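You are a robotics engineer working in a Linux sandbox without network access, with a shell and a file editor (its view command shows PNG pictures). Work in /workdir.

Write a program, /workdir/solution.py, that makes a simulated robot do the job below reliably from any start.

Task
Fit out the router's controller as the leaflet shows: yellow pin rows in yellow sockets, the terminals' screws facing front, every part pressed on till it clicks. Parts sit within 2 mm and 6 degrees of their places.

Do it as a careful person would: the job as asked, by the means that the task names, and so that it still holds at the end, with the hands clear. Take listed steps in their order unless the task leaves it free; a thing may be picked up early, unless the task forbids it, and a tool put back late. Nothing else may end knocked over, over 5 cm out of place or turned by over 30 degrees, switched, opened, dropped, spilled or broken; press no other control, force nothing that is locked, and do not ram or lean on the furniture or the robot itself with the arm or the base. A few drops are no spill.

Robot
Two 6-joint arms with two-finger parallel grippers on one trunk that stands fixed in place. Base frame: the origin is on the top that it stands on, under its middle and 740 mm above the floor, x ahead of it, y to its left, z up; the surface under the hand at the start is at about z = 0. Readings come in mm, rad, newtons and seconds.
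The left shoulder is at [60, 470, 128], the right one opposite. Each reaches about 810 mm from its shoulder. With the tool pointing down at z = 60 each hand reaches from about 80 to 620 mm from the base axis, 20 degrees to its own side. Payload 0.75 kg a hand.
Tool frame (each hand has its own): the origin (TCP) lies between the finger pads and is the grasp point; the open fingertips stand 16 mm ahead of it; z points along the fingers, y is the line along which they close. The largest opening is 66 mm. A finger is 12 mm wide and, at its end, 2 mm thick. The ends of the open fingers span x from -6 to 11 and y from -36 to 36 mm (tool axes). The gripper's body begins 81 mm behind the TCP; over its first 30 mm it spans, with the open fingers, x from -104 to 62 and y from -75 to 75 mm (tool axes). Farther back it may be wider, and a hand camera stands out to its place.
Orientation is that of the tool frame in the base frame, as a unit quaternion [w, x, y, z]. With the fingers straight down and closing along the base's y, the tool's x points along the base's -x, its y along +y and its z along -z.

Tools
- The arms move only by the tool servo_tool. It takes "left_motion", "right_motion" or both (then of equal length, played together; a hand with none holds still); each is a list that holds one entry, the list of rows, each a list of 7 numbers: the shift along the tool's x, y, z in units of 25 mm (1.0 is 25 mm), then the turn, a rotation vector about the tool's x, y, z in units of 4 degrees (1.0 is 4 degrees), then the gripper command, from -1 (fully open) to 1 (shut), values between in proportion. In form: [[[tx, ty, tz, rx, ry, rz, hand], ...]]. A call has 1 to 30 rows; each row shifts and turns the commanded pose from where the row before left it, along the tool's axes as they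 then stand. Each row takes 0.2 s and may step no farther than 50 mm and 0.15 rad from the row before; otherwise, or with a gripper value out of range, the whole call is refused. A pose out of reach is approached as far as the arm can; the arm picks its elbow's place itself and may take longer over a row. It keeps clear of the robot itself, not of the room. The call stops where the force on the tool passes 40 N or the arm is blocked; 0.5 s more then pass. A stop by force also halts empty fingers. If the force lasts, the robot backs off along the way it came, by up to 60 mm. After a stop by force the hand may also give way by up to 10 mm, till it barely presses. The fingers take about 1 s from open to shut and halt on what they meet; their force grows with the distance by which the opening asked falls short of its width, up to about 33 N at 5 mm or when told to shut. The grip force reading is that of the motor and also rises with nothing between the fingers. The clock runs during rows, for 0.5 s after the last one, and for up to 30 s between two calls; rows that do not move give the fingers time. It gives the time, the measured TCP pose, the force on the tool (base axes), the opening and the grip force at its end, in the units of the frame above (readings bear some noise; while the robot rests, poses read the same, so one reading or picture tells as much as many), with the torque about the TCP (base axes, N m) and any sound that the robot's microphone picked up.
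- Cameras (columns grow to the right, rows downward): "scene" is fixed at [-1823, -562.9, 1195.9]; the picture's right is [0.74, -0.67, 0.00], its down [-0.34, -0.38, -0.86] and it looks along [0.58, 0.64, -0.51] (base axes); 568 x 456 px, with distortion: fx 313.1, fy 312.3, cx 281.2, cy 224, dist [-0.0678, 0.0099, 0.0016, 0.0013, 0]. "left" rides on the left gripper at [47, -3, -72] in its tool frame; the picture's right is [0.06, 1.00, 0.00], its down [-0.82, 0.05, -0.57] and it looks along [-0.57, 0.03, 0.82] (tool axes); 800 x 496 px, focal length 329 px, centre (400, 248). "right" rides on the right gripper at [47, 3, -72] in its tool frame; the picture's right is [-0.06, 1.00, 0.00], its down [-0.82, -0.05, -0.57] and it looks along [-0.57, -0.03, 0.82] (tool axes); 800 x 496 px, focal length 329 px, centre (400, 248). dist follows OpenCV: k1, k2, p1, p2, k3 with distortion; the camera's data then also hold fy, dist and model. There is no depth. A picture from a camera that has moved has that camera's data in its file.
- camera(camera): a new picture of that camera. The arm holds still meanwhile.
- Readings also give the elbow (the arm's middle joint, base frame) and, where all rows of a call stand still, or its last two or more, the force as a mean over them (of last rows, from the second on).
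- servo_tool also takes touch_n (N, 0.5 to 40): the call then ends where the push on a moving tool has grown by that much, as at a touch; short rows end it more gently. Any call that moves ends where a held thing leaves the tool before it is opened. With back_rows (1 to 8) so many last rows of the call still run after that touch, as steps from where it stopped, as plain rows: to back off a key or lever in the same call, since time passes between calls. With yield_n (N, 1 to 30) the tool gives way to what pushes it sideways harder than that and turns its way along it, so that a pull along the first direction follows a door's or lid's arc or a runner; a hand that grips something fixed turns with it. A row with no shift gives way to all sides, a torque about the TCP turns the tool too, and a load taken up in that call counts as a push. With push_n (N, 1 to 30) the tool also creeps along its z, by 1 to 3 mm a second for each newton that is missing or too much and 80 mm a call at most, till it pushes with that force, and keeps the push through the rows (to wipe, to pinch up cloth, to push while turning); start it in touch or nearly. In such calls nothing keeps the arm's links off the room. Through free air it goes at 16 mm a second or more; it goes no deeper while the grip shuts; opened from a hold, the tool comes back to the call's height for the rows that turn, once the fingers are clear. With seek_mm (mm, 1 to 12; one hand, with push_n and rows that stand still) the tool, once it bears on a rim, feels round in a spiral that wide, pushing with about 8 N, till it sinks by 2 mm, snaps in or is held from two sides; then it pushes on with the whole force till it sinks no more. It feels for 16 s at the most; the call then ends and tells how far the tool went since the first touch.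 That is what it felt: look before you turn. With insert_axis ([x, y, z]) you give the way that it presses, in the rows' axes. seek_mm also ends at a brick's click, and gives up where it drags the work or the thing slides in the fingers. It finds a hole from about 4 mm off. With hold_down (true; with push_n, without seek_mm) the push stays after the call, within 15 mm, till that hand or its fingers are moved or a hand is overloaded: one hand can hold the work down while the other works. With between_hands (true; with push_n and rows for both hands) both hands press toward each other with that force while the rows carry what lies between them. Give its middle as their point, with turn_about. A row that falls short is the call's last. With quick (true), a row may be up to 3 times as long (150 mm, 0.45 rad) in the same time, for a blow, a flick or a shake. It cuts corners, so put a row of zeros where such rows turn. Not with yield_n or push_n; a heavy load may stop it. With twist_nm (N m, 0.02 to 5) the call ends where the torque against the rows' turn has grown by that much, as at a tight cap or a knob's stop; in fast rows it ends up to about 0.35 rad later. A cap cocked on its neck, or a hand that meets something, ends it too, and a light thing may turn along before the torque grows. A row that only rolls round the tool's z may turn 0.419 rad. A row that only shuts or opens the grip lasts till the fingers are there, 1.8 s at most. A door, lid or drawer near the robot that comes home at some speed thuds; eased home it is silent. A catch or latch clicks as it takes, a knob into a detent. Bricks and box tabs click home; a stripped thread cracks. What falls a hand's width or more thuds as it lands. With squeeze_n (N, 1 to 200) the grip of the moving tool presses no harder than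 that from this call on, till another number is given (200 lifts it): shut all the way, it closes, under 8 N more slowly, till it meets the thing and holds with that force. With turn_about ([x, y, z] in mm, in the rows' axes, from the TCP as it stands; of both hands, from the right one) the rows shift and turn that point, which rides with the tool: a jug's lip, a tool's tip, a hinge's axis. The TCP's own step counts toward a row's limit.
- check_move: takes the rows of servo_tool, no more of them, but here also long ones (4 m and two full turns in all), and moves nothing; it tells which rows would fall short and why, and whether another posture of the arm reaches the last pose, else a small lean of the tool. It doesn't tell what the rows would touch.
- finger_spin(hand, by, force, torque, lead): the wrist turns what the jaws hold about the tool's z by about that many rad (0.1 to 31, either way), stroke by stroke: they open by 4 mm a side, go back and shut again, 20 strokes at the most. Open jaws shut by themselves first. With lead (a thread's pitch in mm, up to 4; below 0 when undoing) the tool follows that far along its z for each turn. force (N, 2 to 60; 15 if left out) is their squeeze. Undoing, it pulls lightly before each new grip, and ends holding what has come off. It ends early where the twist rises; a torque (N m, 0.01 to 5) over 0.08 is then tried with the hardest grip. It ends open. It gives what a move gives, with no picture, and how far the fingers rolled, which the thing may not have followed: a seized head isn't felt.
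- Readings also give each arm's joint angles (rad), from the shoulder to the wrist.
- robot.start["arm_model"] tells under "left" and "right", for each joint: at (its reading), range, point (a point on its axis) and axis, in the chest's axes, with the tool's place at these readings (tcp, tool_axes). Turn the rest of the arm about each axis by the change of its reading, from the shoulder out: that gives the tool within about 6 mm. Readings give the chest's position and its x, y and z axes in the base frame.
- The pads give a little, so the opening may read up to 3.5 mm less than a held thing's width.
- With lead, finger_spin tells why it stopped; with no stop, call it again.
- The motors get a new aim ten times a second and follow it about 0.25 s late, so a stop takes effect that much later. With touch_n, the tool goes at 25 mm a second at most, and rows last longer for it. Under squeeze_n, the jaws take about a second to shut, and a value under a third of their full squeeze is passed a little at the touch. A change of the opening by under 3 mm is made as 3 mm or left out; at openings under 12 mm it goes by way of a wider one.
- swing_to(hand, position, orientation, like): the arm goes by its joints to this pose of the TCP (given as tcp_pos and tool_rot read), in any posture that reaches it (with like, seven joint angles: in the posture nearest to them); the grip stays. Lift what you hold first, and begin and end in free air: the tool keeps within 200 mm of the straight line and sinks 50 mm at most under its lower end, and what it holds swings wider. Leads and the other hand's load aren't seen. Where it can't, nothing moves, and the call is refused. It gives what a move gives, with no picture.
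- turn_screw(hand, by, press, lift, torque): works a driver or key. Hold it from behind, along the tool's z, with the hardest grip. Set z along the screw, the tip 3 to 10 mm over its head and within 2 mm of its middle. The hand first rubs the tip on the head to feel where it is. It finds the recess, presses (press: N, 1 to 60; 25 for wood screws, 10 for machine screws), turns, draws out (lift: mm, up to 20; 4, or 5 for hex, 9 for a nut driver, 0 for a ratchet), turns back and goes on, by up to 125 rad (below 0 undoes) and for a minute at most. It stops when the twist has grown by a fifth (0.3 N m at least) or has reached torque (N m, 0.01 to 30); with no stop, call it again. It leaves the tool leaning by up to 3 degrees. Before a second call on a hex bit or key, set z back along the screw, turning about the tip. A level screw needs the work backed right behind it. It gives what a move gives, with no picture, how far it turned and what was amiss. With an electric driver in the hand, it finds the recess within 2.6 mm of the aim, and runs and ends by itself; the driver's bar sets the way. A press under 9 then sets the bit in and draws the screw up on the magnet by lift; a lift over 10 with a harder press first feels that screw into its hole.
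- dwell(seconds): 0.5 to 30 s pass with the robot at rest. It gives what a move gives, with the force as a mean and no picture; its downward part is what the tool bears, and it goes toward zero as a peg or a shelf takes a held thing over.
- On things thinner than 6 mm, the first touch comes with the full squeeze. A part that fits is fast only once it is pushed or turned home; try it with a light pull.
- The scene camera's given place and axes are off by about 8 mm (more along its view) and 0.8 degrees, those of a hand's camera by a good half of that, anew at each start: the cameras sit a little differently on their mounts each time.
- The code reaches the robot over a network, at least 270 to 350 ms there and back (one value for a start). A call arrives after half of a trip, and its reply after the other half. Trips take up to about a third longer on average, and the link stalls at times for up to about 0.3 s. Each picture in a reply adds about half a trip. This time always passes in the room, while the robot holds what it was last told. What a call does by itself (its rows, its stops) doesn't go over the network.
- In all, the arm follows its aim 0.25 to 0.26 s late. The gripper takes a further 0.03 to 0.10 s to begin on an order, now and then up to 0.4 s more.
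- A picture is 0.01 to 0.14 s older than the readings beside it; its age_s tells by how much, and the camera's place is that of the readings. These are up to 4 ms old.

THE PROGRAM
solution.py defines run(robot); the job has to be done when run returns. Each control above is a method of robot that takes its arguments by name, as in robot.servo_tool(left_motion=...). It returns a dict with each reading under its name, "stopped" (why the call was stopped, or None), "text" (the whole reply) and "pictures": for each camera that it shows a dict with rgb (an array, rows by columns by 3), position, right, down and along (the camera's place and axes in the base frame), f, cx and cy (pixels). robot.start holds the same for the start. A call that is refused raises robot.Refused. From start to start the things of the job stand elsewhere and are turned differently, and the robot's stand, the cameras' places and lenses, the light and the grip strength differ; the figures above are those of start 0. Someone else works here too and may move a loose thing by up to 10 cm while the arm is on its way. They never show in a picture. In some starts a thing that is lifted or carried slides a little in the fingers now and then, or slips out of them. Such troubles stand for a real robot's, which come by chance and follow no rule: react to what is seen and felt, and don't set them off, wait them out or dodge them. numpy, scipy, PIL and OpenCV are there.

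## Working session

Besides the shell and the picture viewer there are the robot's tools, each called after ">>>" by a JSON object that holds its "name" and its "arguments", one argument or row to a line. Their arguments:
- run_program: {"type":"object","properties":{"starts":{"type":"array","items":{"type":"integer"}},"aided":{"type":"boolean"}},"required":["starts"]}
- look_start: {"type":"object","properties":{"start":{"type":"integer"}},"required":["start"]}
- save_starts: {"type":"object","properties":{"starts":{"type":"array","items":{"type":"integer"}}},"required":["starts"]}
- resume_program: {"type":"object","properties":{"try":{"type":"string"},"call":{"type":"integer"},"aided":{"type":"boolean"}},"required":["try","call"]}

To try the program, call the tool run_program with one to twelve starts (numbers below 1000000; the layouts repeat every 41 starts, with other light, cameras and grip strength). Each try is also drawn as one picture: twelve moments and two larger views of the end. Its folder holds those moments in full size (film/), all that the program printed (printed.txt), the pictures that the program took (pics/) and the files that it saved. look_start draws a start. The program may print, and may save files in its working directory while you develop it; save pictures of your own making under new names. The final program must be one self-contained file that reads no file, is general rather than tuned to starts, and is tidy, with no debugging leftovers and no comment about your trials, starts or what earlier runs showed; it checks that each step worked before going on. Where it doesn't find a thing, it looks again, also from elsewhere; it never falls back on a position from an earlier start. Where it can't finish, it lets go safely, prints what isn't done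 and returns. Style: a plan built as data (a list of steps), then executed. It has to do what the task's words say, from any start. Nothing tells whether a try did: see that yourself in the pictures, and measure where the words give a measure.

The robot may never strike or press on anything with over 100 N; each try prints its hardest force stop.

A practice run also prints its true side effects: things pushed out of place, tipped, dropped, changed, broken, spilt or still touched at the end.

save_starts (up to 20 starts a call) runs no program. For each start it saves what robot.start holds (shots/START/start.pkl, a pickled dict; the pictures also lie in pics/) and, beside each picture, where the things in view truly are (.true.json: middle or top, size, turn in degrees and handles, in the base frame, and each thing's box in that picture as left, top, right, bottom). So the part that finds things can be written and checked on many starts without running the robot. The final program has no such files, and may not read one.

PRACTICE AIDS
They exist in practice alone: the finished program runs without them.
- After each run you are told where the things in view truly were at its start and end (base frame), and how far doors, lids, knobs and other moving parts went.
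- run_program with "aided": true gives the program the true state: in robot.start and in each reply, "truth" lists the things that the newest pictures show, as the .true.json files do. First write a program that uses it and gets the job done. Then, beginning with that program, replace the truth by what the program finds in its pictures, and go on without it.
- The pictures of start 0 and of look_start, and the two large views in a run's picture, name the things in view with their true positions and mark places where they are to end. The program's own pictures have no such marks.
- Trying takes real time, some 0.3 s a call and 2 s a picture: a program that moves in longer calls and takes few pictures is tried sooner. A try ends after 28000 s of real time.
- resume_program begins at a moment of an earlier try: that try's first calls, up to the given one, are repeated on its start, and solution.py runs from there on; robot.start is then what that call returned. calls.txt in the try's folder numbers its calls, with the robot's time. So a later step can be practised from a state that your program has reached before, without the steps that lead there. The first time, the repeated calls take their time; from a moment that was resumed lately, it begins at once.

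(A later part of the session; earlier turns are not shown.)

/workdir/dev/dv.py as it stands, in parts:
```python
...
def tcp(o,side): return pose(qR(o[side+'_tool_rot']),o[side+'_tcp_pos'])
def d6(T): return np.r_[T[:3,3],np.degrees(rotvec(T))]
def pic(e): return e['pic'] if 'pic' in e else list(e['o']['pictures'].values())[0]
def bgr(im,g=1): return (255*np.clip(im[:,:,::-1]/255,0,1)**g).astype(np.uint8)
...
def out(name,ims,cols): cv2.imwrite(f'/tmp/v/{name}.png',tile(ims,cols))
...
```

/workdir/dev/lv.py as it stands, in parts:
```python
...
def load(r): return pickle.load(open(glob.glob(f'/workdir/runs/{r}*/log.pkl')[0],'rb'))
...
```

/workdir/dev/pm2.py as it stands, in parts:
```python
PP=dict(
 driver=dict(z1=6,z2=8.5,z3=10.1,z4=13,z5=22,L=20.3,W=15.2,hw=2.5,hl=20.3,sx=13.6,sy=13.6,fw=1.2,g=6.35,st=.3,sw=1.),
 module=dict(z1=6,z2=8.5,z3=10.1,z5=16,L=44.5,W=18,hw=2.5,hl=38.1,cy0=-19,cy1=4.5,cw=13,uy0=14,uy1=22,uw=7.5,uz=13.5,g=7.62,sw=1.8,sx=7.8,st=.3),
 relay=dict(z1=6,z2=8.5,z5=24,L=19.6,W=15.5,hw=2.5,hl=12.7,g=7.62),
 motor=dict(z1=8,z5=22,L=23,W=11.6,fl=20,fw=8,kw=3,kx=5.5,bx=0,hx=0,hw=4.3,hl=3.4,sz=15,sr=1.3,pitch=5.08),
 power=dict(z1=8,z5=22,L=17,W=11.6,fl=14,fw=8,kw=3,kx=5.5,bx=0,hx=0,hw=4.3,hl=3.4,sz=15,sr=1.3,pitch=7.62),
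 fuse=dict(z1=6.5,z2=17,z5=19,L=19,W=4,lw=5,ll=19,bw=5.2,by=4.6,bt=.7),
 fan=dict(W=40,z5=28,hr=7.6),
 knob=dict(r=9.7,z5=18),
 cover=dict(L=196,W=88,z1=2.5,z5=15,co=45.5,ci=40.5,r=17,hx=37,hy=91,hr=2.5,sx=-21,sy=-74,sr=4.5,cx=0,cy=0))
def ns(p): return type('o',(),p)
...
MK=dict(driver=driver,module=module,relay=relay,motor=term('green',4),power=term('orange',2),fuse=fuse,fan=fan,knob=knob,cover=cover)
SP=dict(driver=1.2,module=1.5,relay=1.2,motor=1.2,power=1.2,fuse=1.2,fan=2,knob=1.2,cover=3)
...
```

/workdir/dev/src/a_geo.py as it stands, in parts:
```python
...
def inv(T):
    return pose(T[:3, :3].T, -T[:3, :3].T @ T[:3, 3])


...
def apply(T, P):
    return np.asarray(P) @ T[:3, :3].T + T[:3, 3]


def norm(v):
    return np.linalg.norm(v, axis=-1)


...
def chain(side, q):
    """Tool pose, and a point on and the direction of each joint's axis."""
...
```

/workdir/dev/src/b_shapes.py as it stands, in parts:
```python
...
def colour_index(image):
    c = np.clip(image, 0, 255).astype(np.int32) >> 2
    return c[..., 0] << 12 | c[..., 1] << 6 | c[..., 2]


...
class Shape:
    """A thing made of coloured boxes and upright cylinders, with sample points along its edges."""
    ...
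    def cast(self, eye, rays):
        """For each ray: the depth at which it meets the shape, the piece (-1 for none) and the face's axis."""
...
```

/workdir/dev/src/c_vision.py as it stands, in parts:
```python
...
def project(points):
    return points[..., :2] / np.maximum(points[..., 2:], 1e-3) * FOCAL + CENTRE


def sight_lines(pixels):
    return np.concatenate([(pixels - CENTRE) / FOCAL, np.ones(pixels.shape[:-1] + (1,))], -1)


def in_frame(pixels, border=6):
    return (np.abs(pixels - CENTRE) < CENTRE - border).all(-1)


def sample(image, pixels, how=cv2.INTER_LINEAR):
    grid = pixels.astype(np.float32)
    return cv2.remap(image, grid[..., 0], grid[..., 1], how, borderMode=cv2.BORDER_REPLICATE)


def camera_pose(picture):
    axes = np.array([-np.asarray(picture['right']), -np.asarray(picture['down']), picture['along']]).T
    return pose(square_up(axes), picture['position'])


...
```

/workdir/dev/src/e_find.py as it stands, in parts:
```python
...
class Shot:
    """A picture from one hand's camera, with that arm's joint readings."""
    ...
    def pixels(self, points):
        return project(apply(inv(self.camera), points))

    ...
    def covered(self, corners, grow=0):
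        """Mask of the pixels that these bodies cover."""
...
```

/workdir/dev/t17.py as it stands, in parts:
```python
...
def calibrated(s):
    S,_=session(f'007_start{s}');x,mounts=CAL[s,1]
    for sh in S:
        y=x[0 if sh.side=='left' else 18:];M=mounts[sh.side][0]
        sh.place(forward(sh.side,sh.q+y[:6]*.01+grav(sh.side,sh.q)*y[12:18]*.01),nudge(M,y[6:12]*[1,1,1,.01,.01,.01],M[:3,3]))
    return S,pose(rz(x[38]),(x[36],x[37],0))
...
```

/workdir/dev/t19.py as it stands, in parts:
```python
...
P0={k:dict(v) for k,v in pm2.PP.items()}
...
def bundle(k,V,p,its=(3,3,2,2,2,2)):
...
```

View /tmp/v/f3.png

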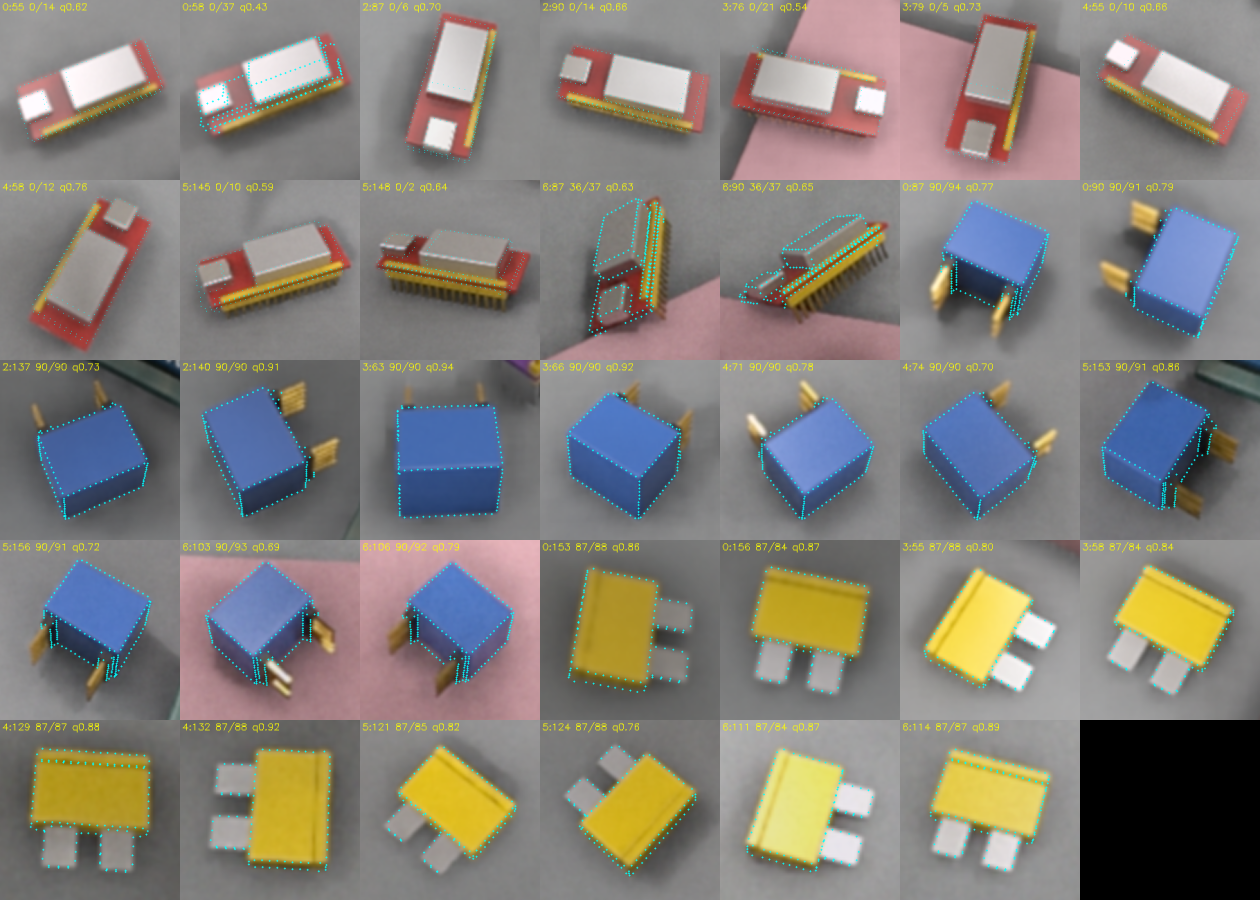

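```bash
cd /workdir/dev; export OMP_NUM_THREADS=1 OPENBLAS_NUM_THREADS=1; sed -i 's/sx=13.6,sy=13.6/sx=14,sy=12.3/; s/cy0=-19,cy1=4.5,cw=13,uy0=14,uy1=22,uw=7.5,uz=13.5/cy0=-17,cy1=6,cw=13,uy0=13.5,uy1=21.5,uw=7.5,uz=14/; s/relay=dict(z1=6,z2=8.5/relay=dict(z1=6,z2=9/; s/z1=2.5,z5=15,co=45.5,ci=40.5/z1=3,z5=15,co=46.5,ci=41/; s/sr=4.5/sr=5/' pm2.py; python3 t18.py; python3 t19.py
cat > t20.py <<'E'
from t18 import *
SH={k:Shape(MK[k](PP[k]),SP[k]) for k in PP};names=list(MATERIAL)
for k in PP:
    C={}
    for v in pickle.load(open(f'/tmp/good_{k}.pkl','rb')):
        shape=SH[k];T=v['T'];at=project(apply(inv(v['camera'])@T,shape.points));lo,hi=np.clip([at.min(0)-6,at.max(0)+7],0,[799,495]).astype(int)
        u,w=np.mgrid[lo[0]:hi[0],lo[1]:hi[1]];V=inv(T)@v['camera'];d,p,f=shape.cast(V[:3,3],sight_lines(np.c_[u.ravel(),w.ravel()])@V[:3,:3].T);m=shape.material[p].reshape(u.shape)
        sh=Shot('left',0,66,0);sh.camera=v['camera'];hid=sh.covered(v['fingers'],2)[w,u]
        for a in np.unique(m):
            e=cv2.erode((m==a).astype(np.uint8),np.ones((2,2) if a>=0 else (5,5),np.uint8))&cv2.erode((m==a).astype(np.uint8),np.ones((2,2),np.uint8),anchor=(0,0))
            e=(e>0)&~hid;C.setdefault(a,[]).append(v['image'][w[e],u[e]].astype(np.float32))
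    for a,c in C.items():
        c=np.concatenate(c)
        if a<0 or len(c)<30: continue
        h=cv2.cvtColor(c[None],cv2.COLOR_RGB2HSV)[0];hm=np.median(h[:,0]) if names[a]!='red' else 0;h[:,0]=(h[:,0]-hm+180)%360-180+hm;q=np.percentile(h,[3,15,50,85,97],axis=0).T
        print(f'{k:7}{names[a]:7}{len(c):7} suits {SUITS[a][colour_index(c)].mean():.2f} gr {GROUND[colour_index(c)].mean():.2f} H',q[0].round().astype(int),'S',q[1],'V',q[2].round().astype(int))
E
python3 t20.py
```

```text
module q 0.74 tilt err [11 11 10 10  9  5  5  3  2  1  1  1]
driver q 0.78 tilt err [13 10  8  7  7  6  6  5  4  4  4  4]
motor q 0.8 tilt err [178 176  13  12   9   5   3   2   2   2   2   2]
relay q 0.87 tilt err [1 1 1 1 0 0 0 0 0 0 0 0]
power q 0.88 tilt err [2 2 1 1 1 1 1 0 0 0]
fan q 0.76 tilt err [2 2 2 1 1 1 1 1 0 0 0 0]
cover q 0.5 tilt err [3 2 2 2 1 1 0 0 0 0 0 0]
knob q 0.75 tilt err [5 5 4 4 4 4 4 4 4 4]
fuse q 0.88 tilt err [5 3 1 1 1 1 1 1 0 0]
driver 32 rms 0.33 q 0.84 z1=6.04 z2=8.58 z3=10.17 z4=13.18 z5=21.97 L=20.26 W=15.31 hw=2.59 hl=20.07 sx=14.18 sy=11.45 fw=1.28 g=6.35 st=0.30 sw=1.00
module 12 rms 0.38 q 0.85 z1=6.15 z2=8.86 z3=10.35 z5=15.91 L=44.49 W=17.92 hw=2.66 hl=38.10 cy0=-16.23 cy1=6.78 cw=13.12 uy0=13.83 uy1=21.73 uw=7.33 uz=14.37 g=7.62 sw=1.79 sx=8.08 st=0.66
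relay 12 rms 0.27 q 0.93 z1=6.33 z2=9.29 z5=23.93 L=19.57 W=15.49 hw=2.33 hl=12.59 g=7.62
motor 34 rms 0.32 q 0.86 z1=8.24 z5=21.85 L=22.69 W=11.90 fl=19.83 fw=7.69 kw=2.42 kx=5.30 bx=-0.05 hx=0.02 hw=4.21 hl=3.21 sz=15.24 sr=1.45 pitch=5.05
power 10 rms 0.32 q 0.94 z1=8.33 z5=21.89 L=16.88 W=11.73 fl=14.04 fw=7.40 kw=2.24 kx=5.64 bx=-0.11 hx=0.10 hw=4.23 hl=3.22 sz=15.00 sr=1.26 pitch=7.10
fuse 10 rms 0.3 q 0.92 z1=6.58 z2=16.83 z5=19.01 L=18.97 W=3.26 lw=4.66 ll=18.83 bw=5.34 by=4.59 bt=0.09
fan 12 rms 0.46 q 0.8 W=39.63 z5=27.39 hr=7.69
knob 10 rms 0.62 q 0.71 r=10.10 z5=17.45
cover 5 rms 0.21 q 0.89 L=195.92 W=87.89 z1=3.01 z5=14.88 co=46.58 ci=40.92 r=16.87 hx=37.00 hy=91.02 hr=2.24 sx=-20.95 sy=-74.11 sr=5.11 cx=0.02 cy=-0.12
driver yellow    1445 suits 0.89 gr 0.01 H [20 40 42 44 45] S [0.38 0.62 0.73 0.82 0.88] V [ 87 107 143 177 196]
driver purple   13305 suits 0.94 gr 0.02 H [276 277 278 281 320] S [0.26 0.31 0.39 0.51 0.54] V [ 68  87 112 136 144]
driver black     4914 suits 0.85 gr 0.56 H [-84 -68   3  30  53] S [0.03 0.08 0.17 0.27 0.42] V [ 22  35  50  67 102]
driver metal     3658 suits 0.94 gr 0.97 H [274 323 356 375 398] S [0.01 0.02 0.05 0.25 0.28] V [ 60  80 121 165 200]
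driver pins     13282 suits 0.54 gr 0.20 H [-64  -3  28  39  46] S [0.07 0.22 0.41 0.63 0.79] V [ 51  72 104 144 206]
module yellow    1879 suits 0.94 gr 0.00 H [38 40 42 44 45] S [0.57 0.66 0.76 0.83 0.87] V [113 127 157 195 216]
module red       8558 suits 0.72 gr 0.20 H [-1  1  2  3 12] S [0.31 0.41 0.59 0.73 0.78] V [ 95 114 144 169 188]
module metal    18052 suits 0.92 gr 0.73 H [-20  -7  19  30  38] S [0.02 0.03 0.06 0.15 0.44] V [ 96 120 158 230 257]
module pins      1660 suits 0.67 gr 0.16 H [-2 29 37 40 42] S [0.14 0.25 0.41 0.59 0.8 ] V [ 35  43  58  77 105]
relay  blue     20740 suits 0.97 gr 0.03 H [220 221 222 224 233] S [0.4  0.49 0.6  0.68 0.71] V [ 59  97 159 190 205]
relay  black      701 suits 0.63 gr 0.32 H [-135 -122   13   37   46] S [0.04 0.09 0.25 0.49 0.64] V [ 15  27  47  77 112]
relay  pins      1389 suits 0.94 gr 0.02 H [22 33 38 40 43] S [0.21 0.42 0.63 0.72 0.79] V [ 65  82 127 187 225]
motor  green    45478 suits 0.80 gr 0.01 H [ 90 112 130 132 132] S [0.28 0.35 0.45 0.53 0.55] V [ 72  94 125 144 157]
motor  black     4483 suits 0.90 gr 0.36 H [ 27  72 112 124 128] S [0.04 0.07 0.18 0.32 0.41] V [32 37 43 49 58]
motor  screw      126 suits 1.00 gr 0.30 H [ 32  44  66  91 100] S [0.16 0.19 0.23 0.31 0.33] V [ 52  67  81  93 105]
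power  orange   16323 suits 0.99 gr 0.00 H [16 19 21 23 24] S [0.66 0.73 0.78 0.83 0.87] V [ 94 162 196 220 236]
power  black      156 suits 0.57 gr 0.31 H [ 3  9 15 18 19] S [0.07 0.13 0.32 0.58 0.68] V [49 53 59 71 81]
fuse   yellow    9912 suits 0.97 gr 0.00 H [45 46 48 49 57] S [0.52 0.66 0.84 0.9  0.92] V [136 162 199 231 252]
fuse   metal     2136 suits 1.00 gr 0.85 H [-82  -8  17  31  37] S [0.02 0.03 0.04 0.08 0.15] V [110 125 153 229 243]
fan    black    93598 suits 0.98 gr 0.25 H [-78 -23  26 153 244] S [0.01 0.03 0.06 0.17 0.46] V [ 1  5 25 45 59]
fan    white     8680 suits 0.96 gr 0.93 H [25 28 31 33 35] S [0.06 0.09 0.11 0.13 0.15] V [119 132 156 192 226]
knob   red      19535 suits 0.99 gr 0.01 H [3 4 5 6 6] S [0.55 0.66 0.76 0.8  0.82] V [ 50  71 139 164 193]
cover  white   196560 suits 0.90 gr 0.96 H [23 26 31 33 37] S [0.08 0.1  0.11 0.12 0.15] V [ 78 132 166 198 209]
cover  hole     11966 suits 1.00 gr 0.97 H [-73 -18  46 195 261] S [0.   0.01 0.02 0.03 0.07] V [ 40  55  75  95 109]
```

```bash
cd /workdir/dev; export OMP_NUM_THREADS=1 OPENBLAS_NUM_THREADS=1; sed -i 's/sx=14,sy=12.3/sx=14.2,sy=11/; s/cy0=-17,cy1=6,cw=13,uy0=13.5,uy1=21.5,uw=7.5,uz=14/cy0=-16,cy1=7,cw=13,uy0=14,uy1=22,uw=7.4,uz=14.4/; s/kw=3,/kw=2.4,/g; s/pitch=7.62/pitch=7/; s/W=4,lw=5/W=3.4,lw=4.8/' pm2.py; python3 - <<'E'
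from t19 import *
for k in ('driver','module','motor','power'):
    V=pickle.load(open(f'/tmp/good_{k}.pkl','rb'));PP[k]=bundle(k,V,P0[k],(3,3,3,2,2,2,2,2,2,2,2,2));pickle.dump(V,open(f'/tmp/good_{k}.pkl','wb'))
pickle.dump(PP,open('pp.pkl','wb'))
E
cat > t21.py <<'E'
from t17 import *
# mat size and background colours
ims=[];ST={}
for s in (0,2,3,4,5,6):
    S,B=calibrated(s);L=[sh for sh in S if sh.side=='left' and sh.e['tag']!='finger']
    g=np.stack(np.meshgrid(np.arange(460,40,-1.),np.arange(420,-20,-1.),indexing='ij'),-1);P=np.dstack([g,np.full(g.shape[:2],10.)]);A=[]
    for sh in L:
        at=sh.pixels(P);ok=in_frame(at)&(sample(sh.hidden,at,cv2.INTER_NEAREST)==0)&(apply(inv(sh.camera),P)[...,2]>20)&(norm(P-sh.camera[:3,3])<420);im=sample(sh.image,at);im[~ok]=np.nan;A.append(im)
    im=np.nan_to_num(np.nanmedian(A,0));m=(SUITS[MATERIAL['mat']][colour_index(im)]>.5).astype(np.uint8);m=cv2.morphologyEx(m,cv2.MORPH_OPEN,np.ones((7,7)))
    c=max(cv2.findContours(m,0,1)[0],key=cv2.contourArea);r=cv2.minAreaRect(c);print(s,'mat',460-r[0][1],420-r[0][0],np.round(r[1],1),round(r[2],1),'board',d6(B)[[0,1,5]]);ims.append(bgr(im,.8))
    inner=cv2.erode(m,np.ones((9,9)))>0;Q=apply(inv(B),P);onb=(abs(Q[...,0])<58)&(abs(Q[...,1])<90);tab=(cv2.dilate(m,np.ones((25,25)))==0)&(abs(Q[...,1])>125)&(g[...,0]>180)&(g[...,0]<400)
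    for nm,mask in (('mat',inner),('board',onb),('table',tab)):
        for a in A:
            c=a[mask];ST.setdefault(nm,[]).append(c[~np.isnan(c[:,0])][::7])
out('mats',ims,3)
for nm,c in ST.items():
    c=np.concatenate(c);h=cv2.cvtColor(c[None],cv2.COLOR_RGB2HSV)[0];hm=np.median(h[:,0]);h[:,0]=(h[:,0]-hm+180)%360-180+hm;q=np.percentile(h,[1,5,15,50,85,95,99],axis=0).T
    print(f'{nm:7} H',q[0].round().astype(int),'S',q[1],'V',q[2].round().astype(int))
E
python3 t21.py 2>&1 | grep -v -i warn
```

```text
driver 32 rms 0.32 q 0.85 z1=6.06 z2=8.59 z3=10.17 z4=13.22 z5=21.96 L=20.24 W=15.31 hw=2.58 hl=20.06 sx=14.21 sy=11.15 fw=1.29 g=6.35 st=0.30 sw=1.00
module 12 rms 0.37 q 0.87 z1=6.19 z2=8.83 z3=10.27 z5=15.89 L=44.27 W=17.93 hw=2.68 hl=38.10 cy0=-15.99 cy1=7.22 cw=13.14 uy0=14.14 uy1=22.11 uw=7.33 uz=14.40 g=7.62 sw=1.79 sx=8.09 st=0.72
motor 34 rms 0.32 q 0.87 z1=8.22 z5=21.81 L=22.66 W=11.90 fl=19.83 fw=7.68 kw=2.34 kx=5.32 bx=-0.05 hx=0.03 hw=4.20 hl=3.21 sz=15.25 sr=1.47 pitch=5.05
power 10 rms 0.33 q 0.93 z1=8.32 z5=21.85 L=16.85 W=11.71 fl=14.02 fw=7.37 kw=2.21 kx=5.64 bx=-0.10 hx=0.11 hw=4.22 hl=3.20 sz=14.99 sr=1.25 pitch=7.07
  im=np.nan_to_num(np.nanmedian(A,0));m=(SUITS[MATERIAL['mat']][colour_index(im)]>.5).astype(np.uint8);m=cv2.morphologyEx(m,cv2.MORPH_OPEN,np.ones((7,7)))
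0 mat 224.4744415283203 186.53289794921875 [172.4 192.6] 89.0 board [221.85 -49.92   1.14]
2 mat 270.2944641113281 133.96493530273438 [191.7 171.6] 0.4 board [ 260.75 -101.82   -0.45]
3 mat 276.0 237.0 [172. 190.] 90.0 board [269.79   1.41   0.23]
4 mat 273.15692138671875 186.57443237304688 [172.4 193.6] 89.2 board [268.01 -50.34   0.63]
5 mat 329.34510803222656 138.8529052734375 [171.7 191.5] 89.6 board [323.2  -96.74   0.28]
6 mat 331.5208435058594 283.9998779296875 [191.  170.1] 0.3 board [324.05  48.66  -0.01]
mat     H [350 351 351 352 353 354 357] S [0.25 0.26 0.26 0.27 0.28 0.29 0.3 ] V [127 147 165 186 202 211 220]
board   H [ 35  43 138 212 217 244 387] S [0.03 0.1  0.32 0.6  0.72 0.79 0.87] V [ 15  38  65 105 129 165 216]
table   H [-77 -39   2  55 188 235 269] S [0.   0.   0.   0.01 0.02 0.02 0.32] V [ 75 102 114 130 141 147 157]
```

View /tmp/v/mats.png

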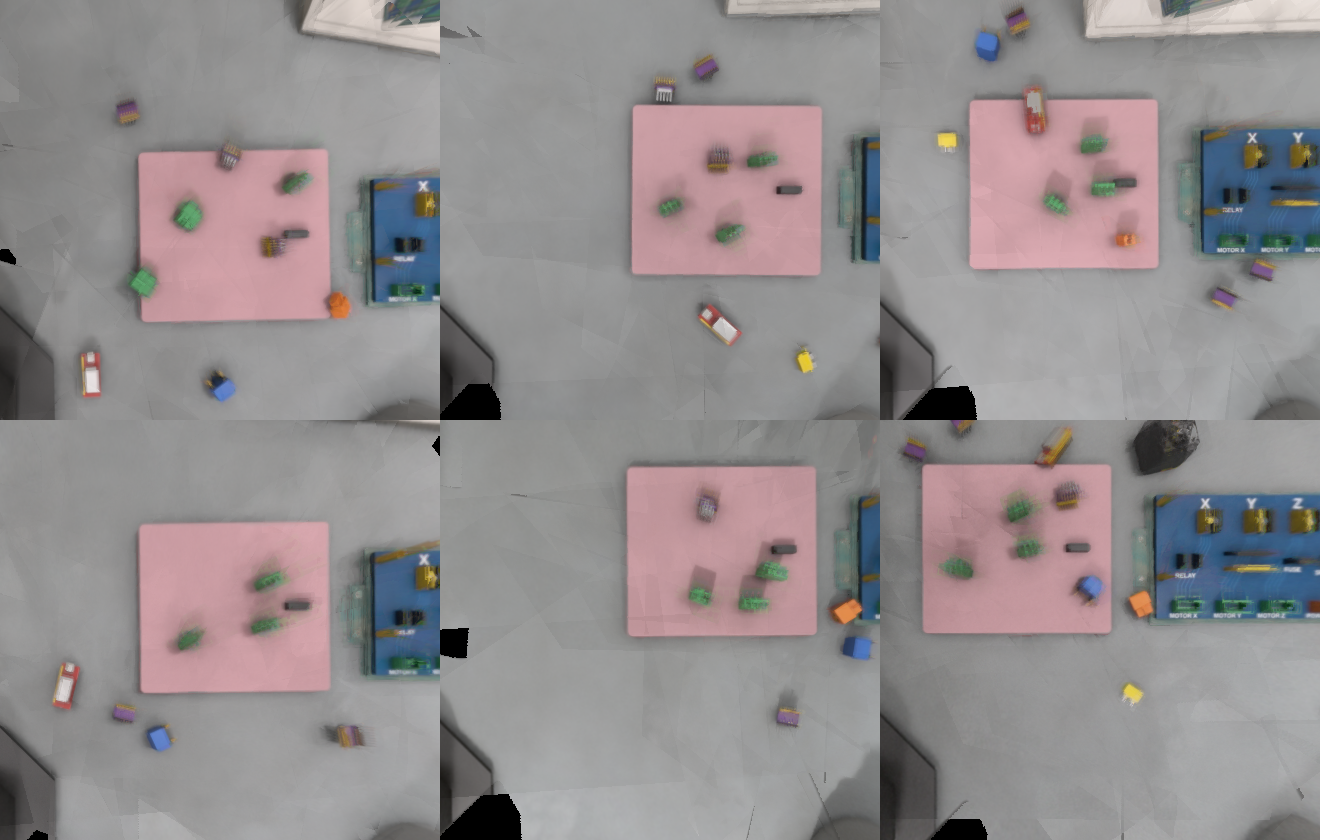

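```bash
cd /workdir/dev; python3 - <<'E'
from dv import *
for s in (0,2,3,4,5,6):
    L=load(f'007_start{s}')
    for side in ('left','right'):
        P=[e for e in L if e['kind']=='camera' and e['side']==side];p=pic(P[0]);M=[d6(inv(tcp(e['last'],side))@camera_pose(pic(e))) for e in P]
        print(s,side,p['f'],p['cx'],p['cy'],np.median(M,0),np.std(M,0).max().round(2))
print(p.keys(),P[0]['o'].keys(),P[0]['last']['right_tool_rot'],p['position'],p['right'])
for r in ('008','009'):
    L=load(r);print([(i,e['side'],e.get('tag')) for i,e in enumerate(L) if e['kind']=='camera'])
E
python3 lv.py 009 a 0.6 3 all::0.55
```

```text
0 left 329.2 400.0 248.0 [ 47.84  -2.95 -71.25  26.86 -28.5  -90.22] 0.73
0 right 329.2 400.0 248.0 [ 47.37   2.8  -71.8   28.12 -26.44 -83.63] 0.63
2 left 329.2 400.0 248.0 [ 47.36  -2.63 -71.27  26.87 -28.58 -90.29] 0.77
2 right 329.2 400.0 248.0 [ 47.57   2.58 -71.83  28.07 -26.46 -83.72] 0.54
3 left 329.2 400.0 248.0 [ 47.71  -3.2  -71.17  26.84 -28.67 -90.23] 0.64
3 right 329.2 400.0 248.0 [ 47.62   3.04 -71.64  28.16 -26.39 -83.7 ] 0.63
4 left 329.2 400.0 248.0 [ 47.5   -2.64 -71.18  26.92 -28.52 -90.25] 0.8
4 right 329.2 400.0 248.0 [ 47.42   2.54 -71.78  28.08 -26.36 -83.64] 0.63
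5 left 329.2 400.0 248.0 [ 47.81  -2.66 -71.17  26.85 -28.62 -90.18] 0.69
5 right 329.2 400.0 248.0 [ 47.2    2.71 -71.76  28.16 -26.47 -83.67] 0.65
6 left 329.2 400.0 248.0 [ 47.72  -3.15 -71.21  26.96 -28.53 -90.24] 0.67
6 right 329.2 400.0 248.0 [ 47.49   3.05 -71.62  28.09 -26.33 -83.66] 0.6
dict_keys(['position', 'right', 'down', 'along', 'f', 'cx', 'cy', 'age_s', 'rgb']) dict_keys(['stopped', 'text', 'taken', 'truth', 'pictures']) [-0.004, -0.001, 1.0, -0.003] [ 382.5 -278.1  347.3] [ 0.06  1.   -0.01]
[(26, 'left', 'face'), (27, 'right', 'face'), (30, 'left', 'face'), (31, 'right', 'face'), (34, 'left', 'face'), (35, 'right', 'face'), (53, 'left', 'face'), (54, 'right', 'face')]
[(11, 'left', 'other'), (14, 'left', 'other'), (21, 'left', 'other'), (24, 'left', 'other'), (31, 'left', 'other'), (34, 'left', 'other'), (42, 'left', 'other'), (45, 'left', 'other'), (52, 'left', 'other'), (55, 'left', 'other'), (62, 'left', 'other'), (65, 'left', 'other'), (72, 'left', 'other'), (75, 'left', 'other'), (82, 'left', 'other'), (85, 'left', 'other'), (92, 'left', 'other'), (95, 'left', 'other'), (102, 'left', 'other'), (105, 'left', 'other'), (112, 'left', 'other'), (115, 'left', 'other'), (118, 'right', 'own')]
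```

View /tmp/v/a.png

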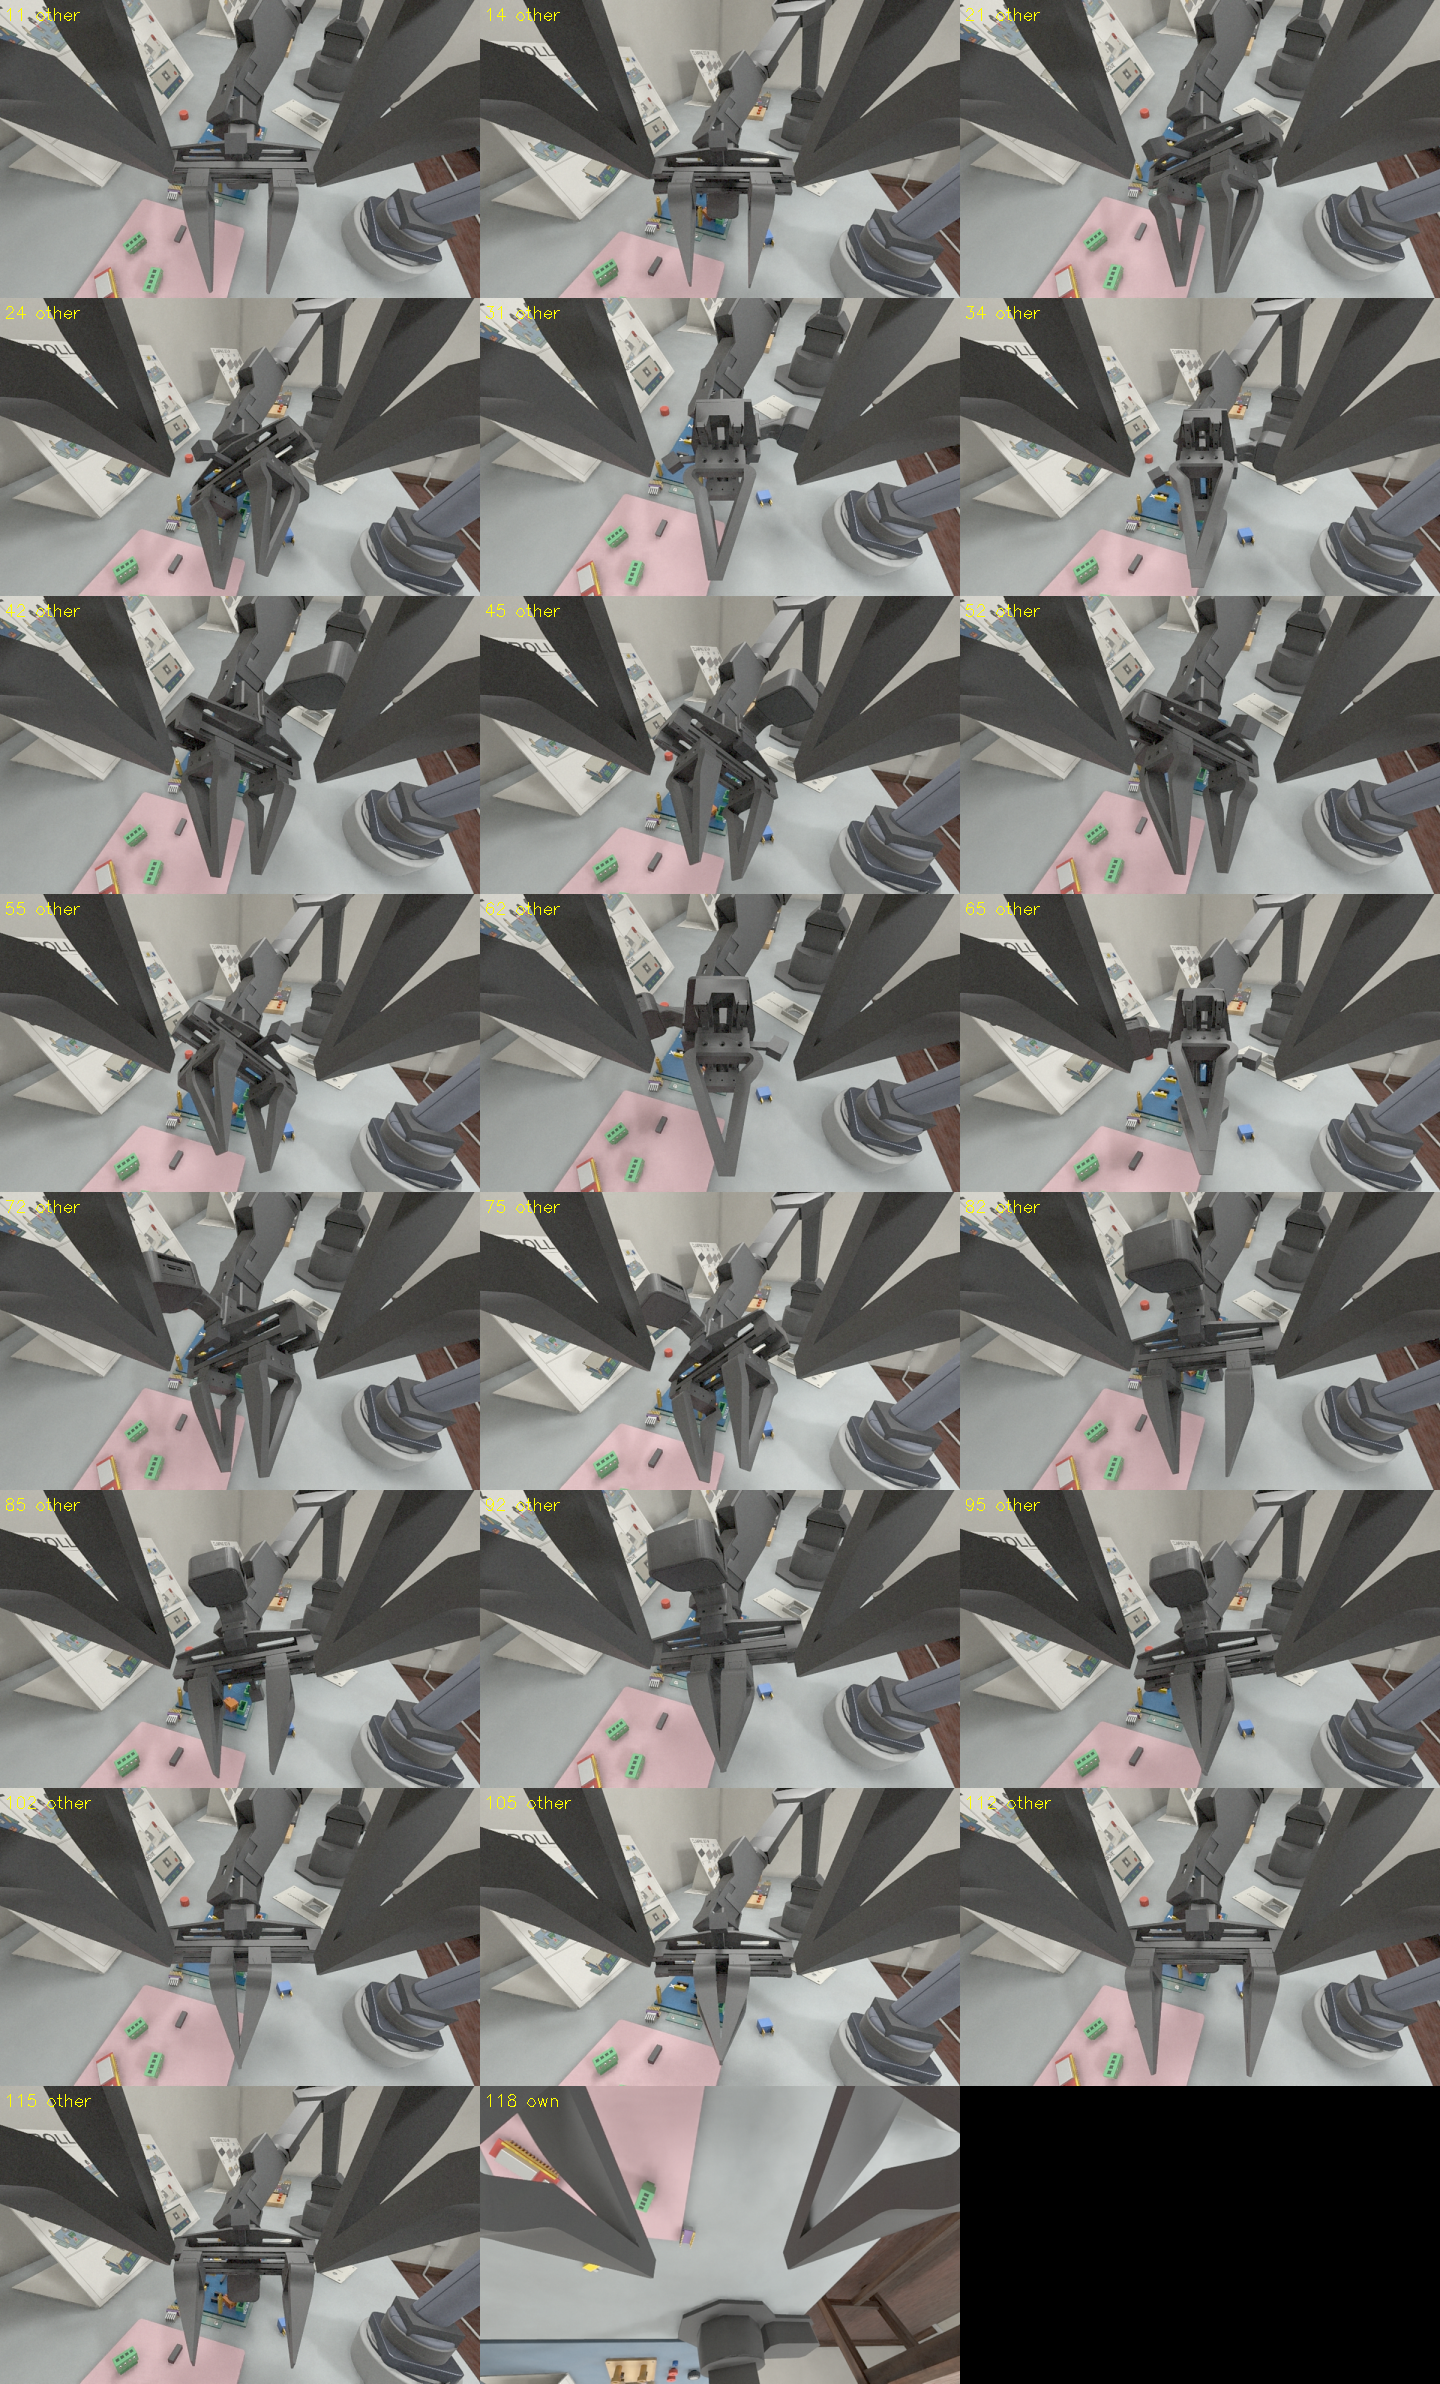

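```bash
cd /workdir/dev; python3 - <<'E'
from dv import *
for s in (0,3,5):
    L=load(f'007_start{s}')
    for side in ('left','right'):
        X=[];Y=[];G=[]
        for a,b in zip(L,L[1:]):
            if a['kind']=='servo_tool' and b['kind']=='note' and b['side']==side:
                o=a['o'];T,P,A=chain(side,b['q']);F=np.array(o[side+'_force']);M=np.array(o[side+'_moment'])
                X.append(b['cmd']-b['q']);Y.append((np.cross(A,T[:3,3]-P)@F)/1000+A@M)
        X=np.array(X);Y=np.array(Y)
        f=[np.polyfit(X[:,j],Y[:,j],1) for j in range(6)]
        print(s,side,len(X),'k',np.array([p[0] for p in f]),'b',np.array([p[1] for p in f]),'res',np.array([np.std(Y[:,j]-np.polyval(f[j],X[:,j])) for j in range(6)]),'|dq|',np.abs(X).mean(0)*1e3)
print(o['text'])
E
```

```text
0 left 36 k [ -15.62  -29.42 -218.08  -18.15  -26.88   -2.03] b [ 0.1  -0.34 -1.23  0.03 -0.11  0.01] res [0.21 0.75 1.26 0.15 1.24 0.03] |dq| [ 3.87 16.62  6.48  1.76  6.64  5.18]
0 right 21 k [ -11.88  -17.15 -251.95    1.71  -55.41   -1.68] b [ 0.01  0.   -1.4   0.04  0.26 -0.01] res [0.24 0.7  1.03 0.18 1.3  0.03] |dq| [ 3.79 11.51  8.57  2.11  5.83  5.11]
3 left 38 k [ -16.42  -29.73 -247.69   -1.99   11.97   -1.8 ] b [ 0.03 -0.19 -1.52  0.02  0.18 -0.01] res [0.22 0.85 1.3  0.1  1.23 0.03] |dq| [3.11 9.94 8.25 2.61 5.93 5.8 ]
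3 right 18 k [ -14.03   -4.03 -280.43   -4.23 -156.18   -1.77] b [-0.   -0.02 -1.01  0.05 -0.    0.  ] res [0.22 0.67 1.65 0.11 1.2  0.02] |dq| [ 3.72 12.67  5.82  1.91  4.38  4.98]
5 left 27 k [ -23.26  -23.87 -235.93   -4.36  -14.71   -3.01] b [-0.02 -0.28 -1.22 -0.    0.02 -0.01] res [0.25 0.88 1.16 0.14 1.35 0.03] |dq| [ 3.06 11.69  7.53  1.79  6.61  5.43]
5 right 30 k [ -13.69  -13.27 -268.88   -0.69   15.6    -2.04] b [-0.01 -0.14 -0.73  0.01  0.09 -0.  ] res [0.23 1.09 1.18 0.14 1.57 0.03] |dq| [ 3.97 14.61  8.22  2.21  5.59  5.11]
time: 160.1
left_tcp_pos: [277.0, 384.4, 279.6]
left_tool_rot: [-0.004, -0.001, 1.0, 0.003]
left_force: [0.7, -0.5, -0.5]
left_moment: [-0.03, -0.02, -0.01]
left_opening: 66.0
left_grip_force: 0.1
left_joint angles: [0.377, -0.394, 0.0, 1.792, -0.002, 1.754, 0.377]
left_elbow: [4.0, 492.0, 428.0]
right_tcp_pos: [279.2, -379.0, 278.3]
right_tool_rot: [-0.004, 0.0, 1.0, -0.004]
right_force: [8.2, 2.9, 4.9]
right_moment: [0.14, -0.27, 0.04]
right_opening: 66.0
right_grip_force: 0.0
right_joint angles: [0.396, -0.382, 0.0, 1.787, -0.002, 1.747, 0.396]
right_elbow: [8.0, -491.9, 429.2]
right joints allow a turn about the tool's z of: [2.618, -3.316]
chest position: [0.1, -0.1, 128.0]
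chest axes: [[1.0, 0.0, 0.0], [0.0, 1.0, 0.0], [0.0, 0.0, 1.0]]
```

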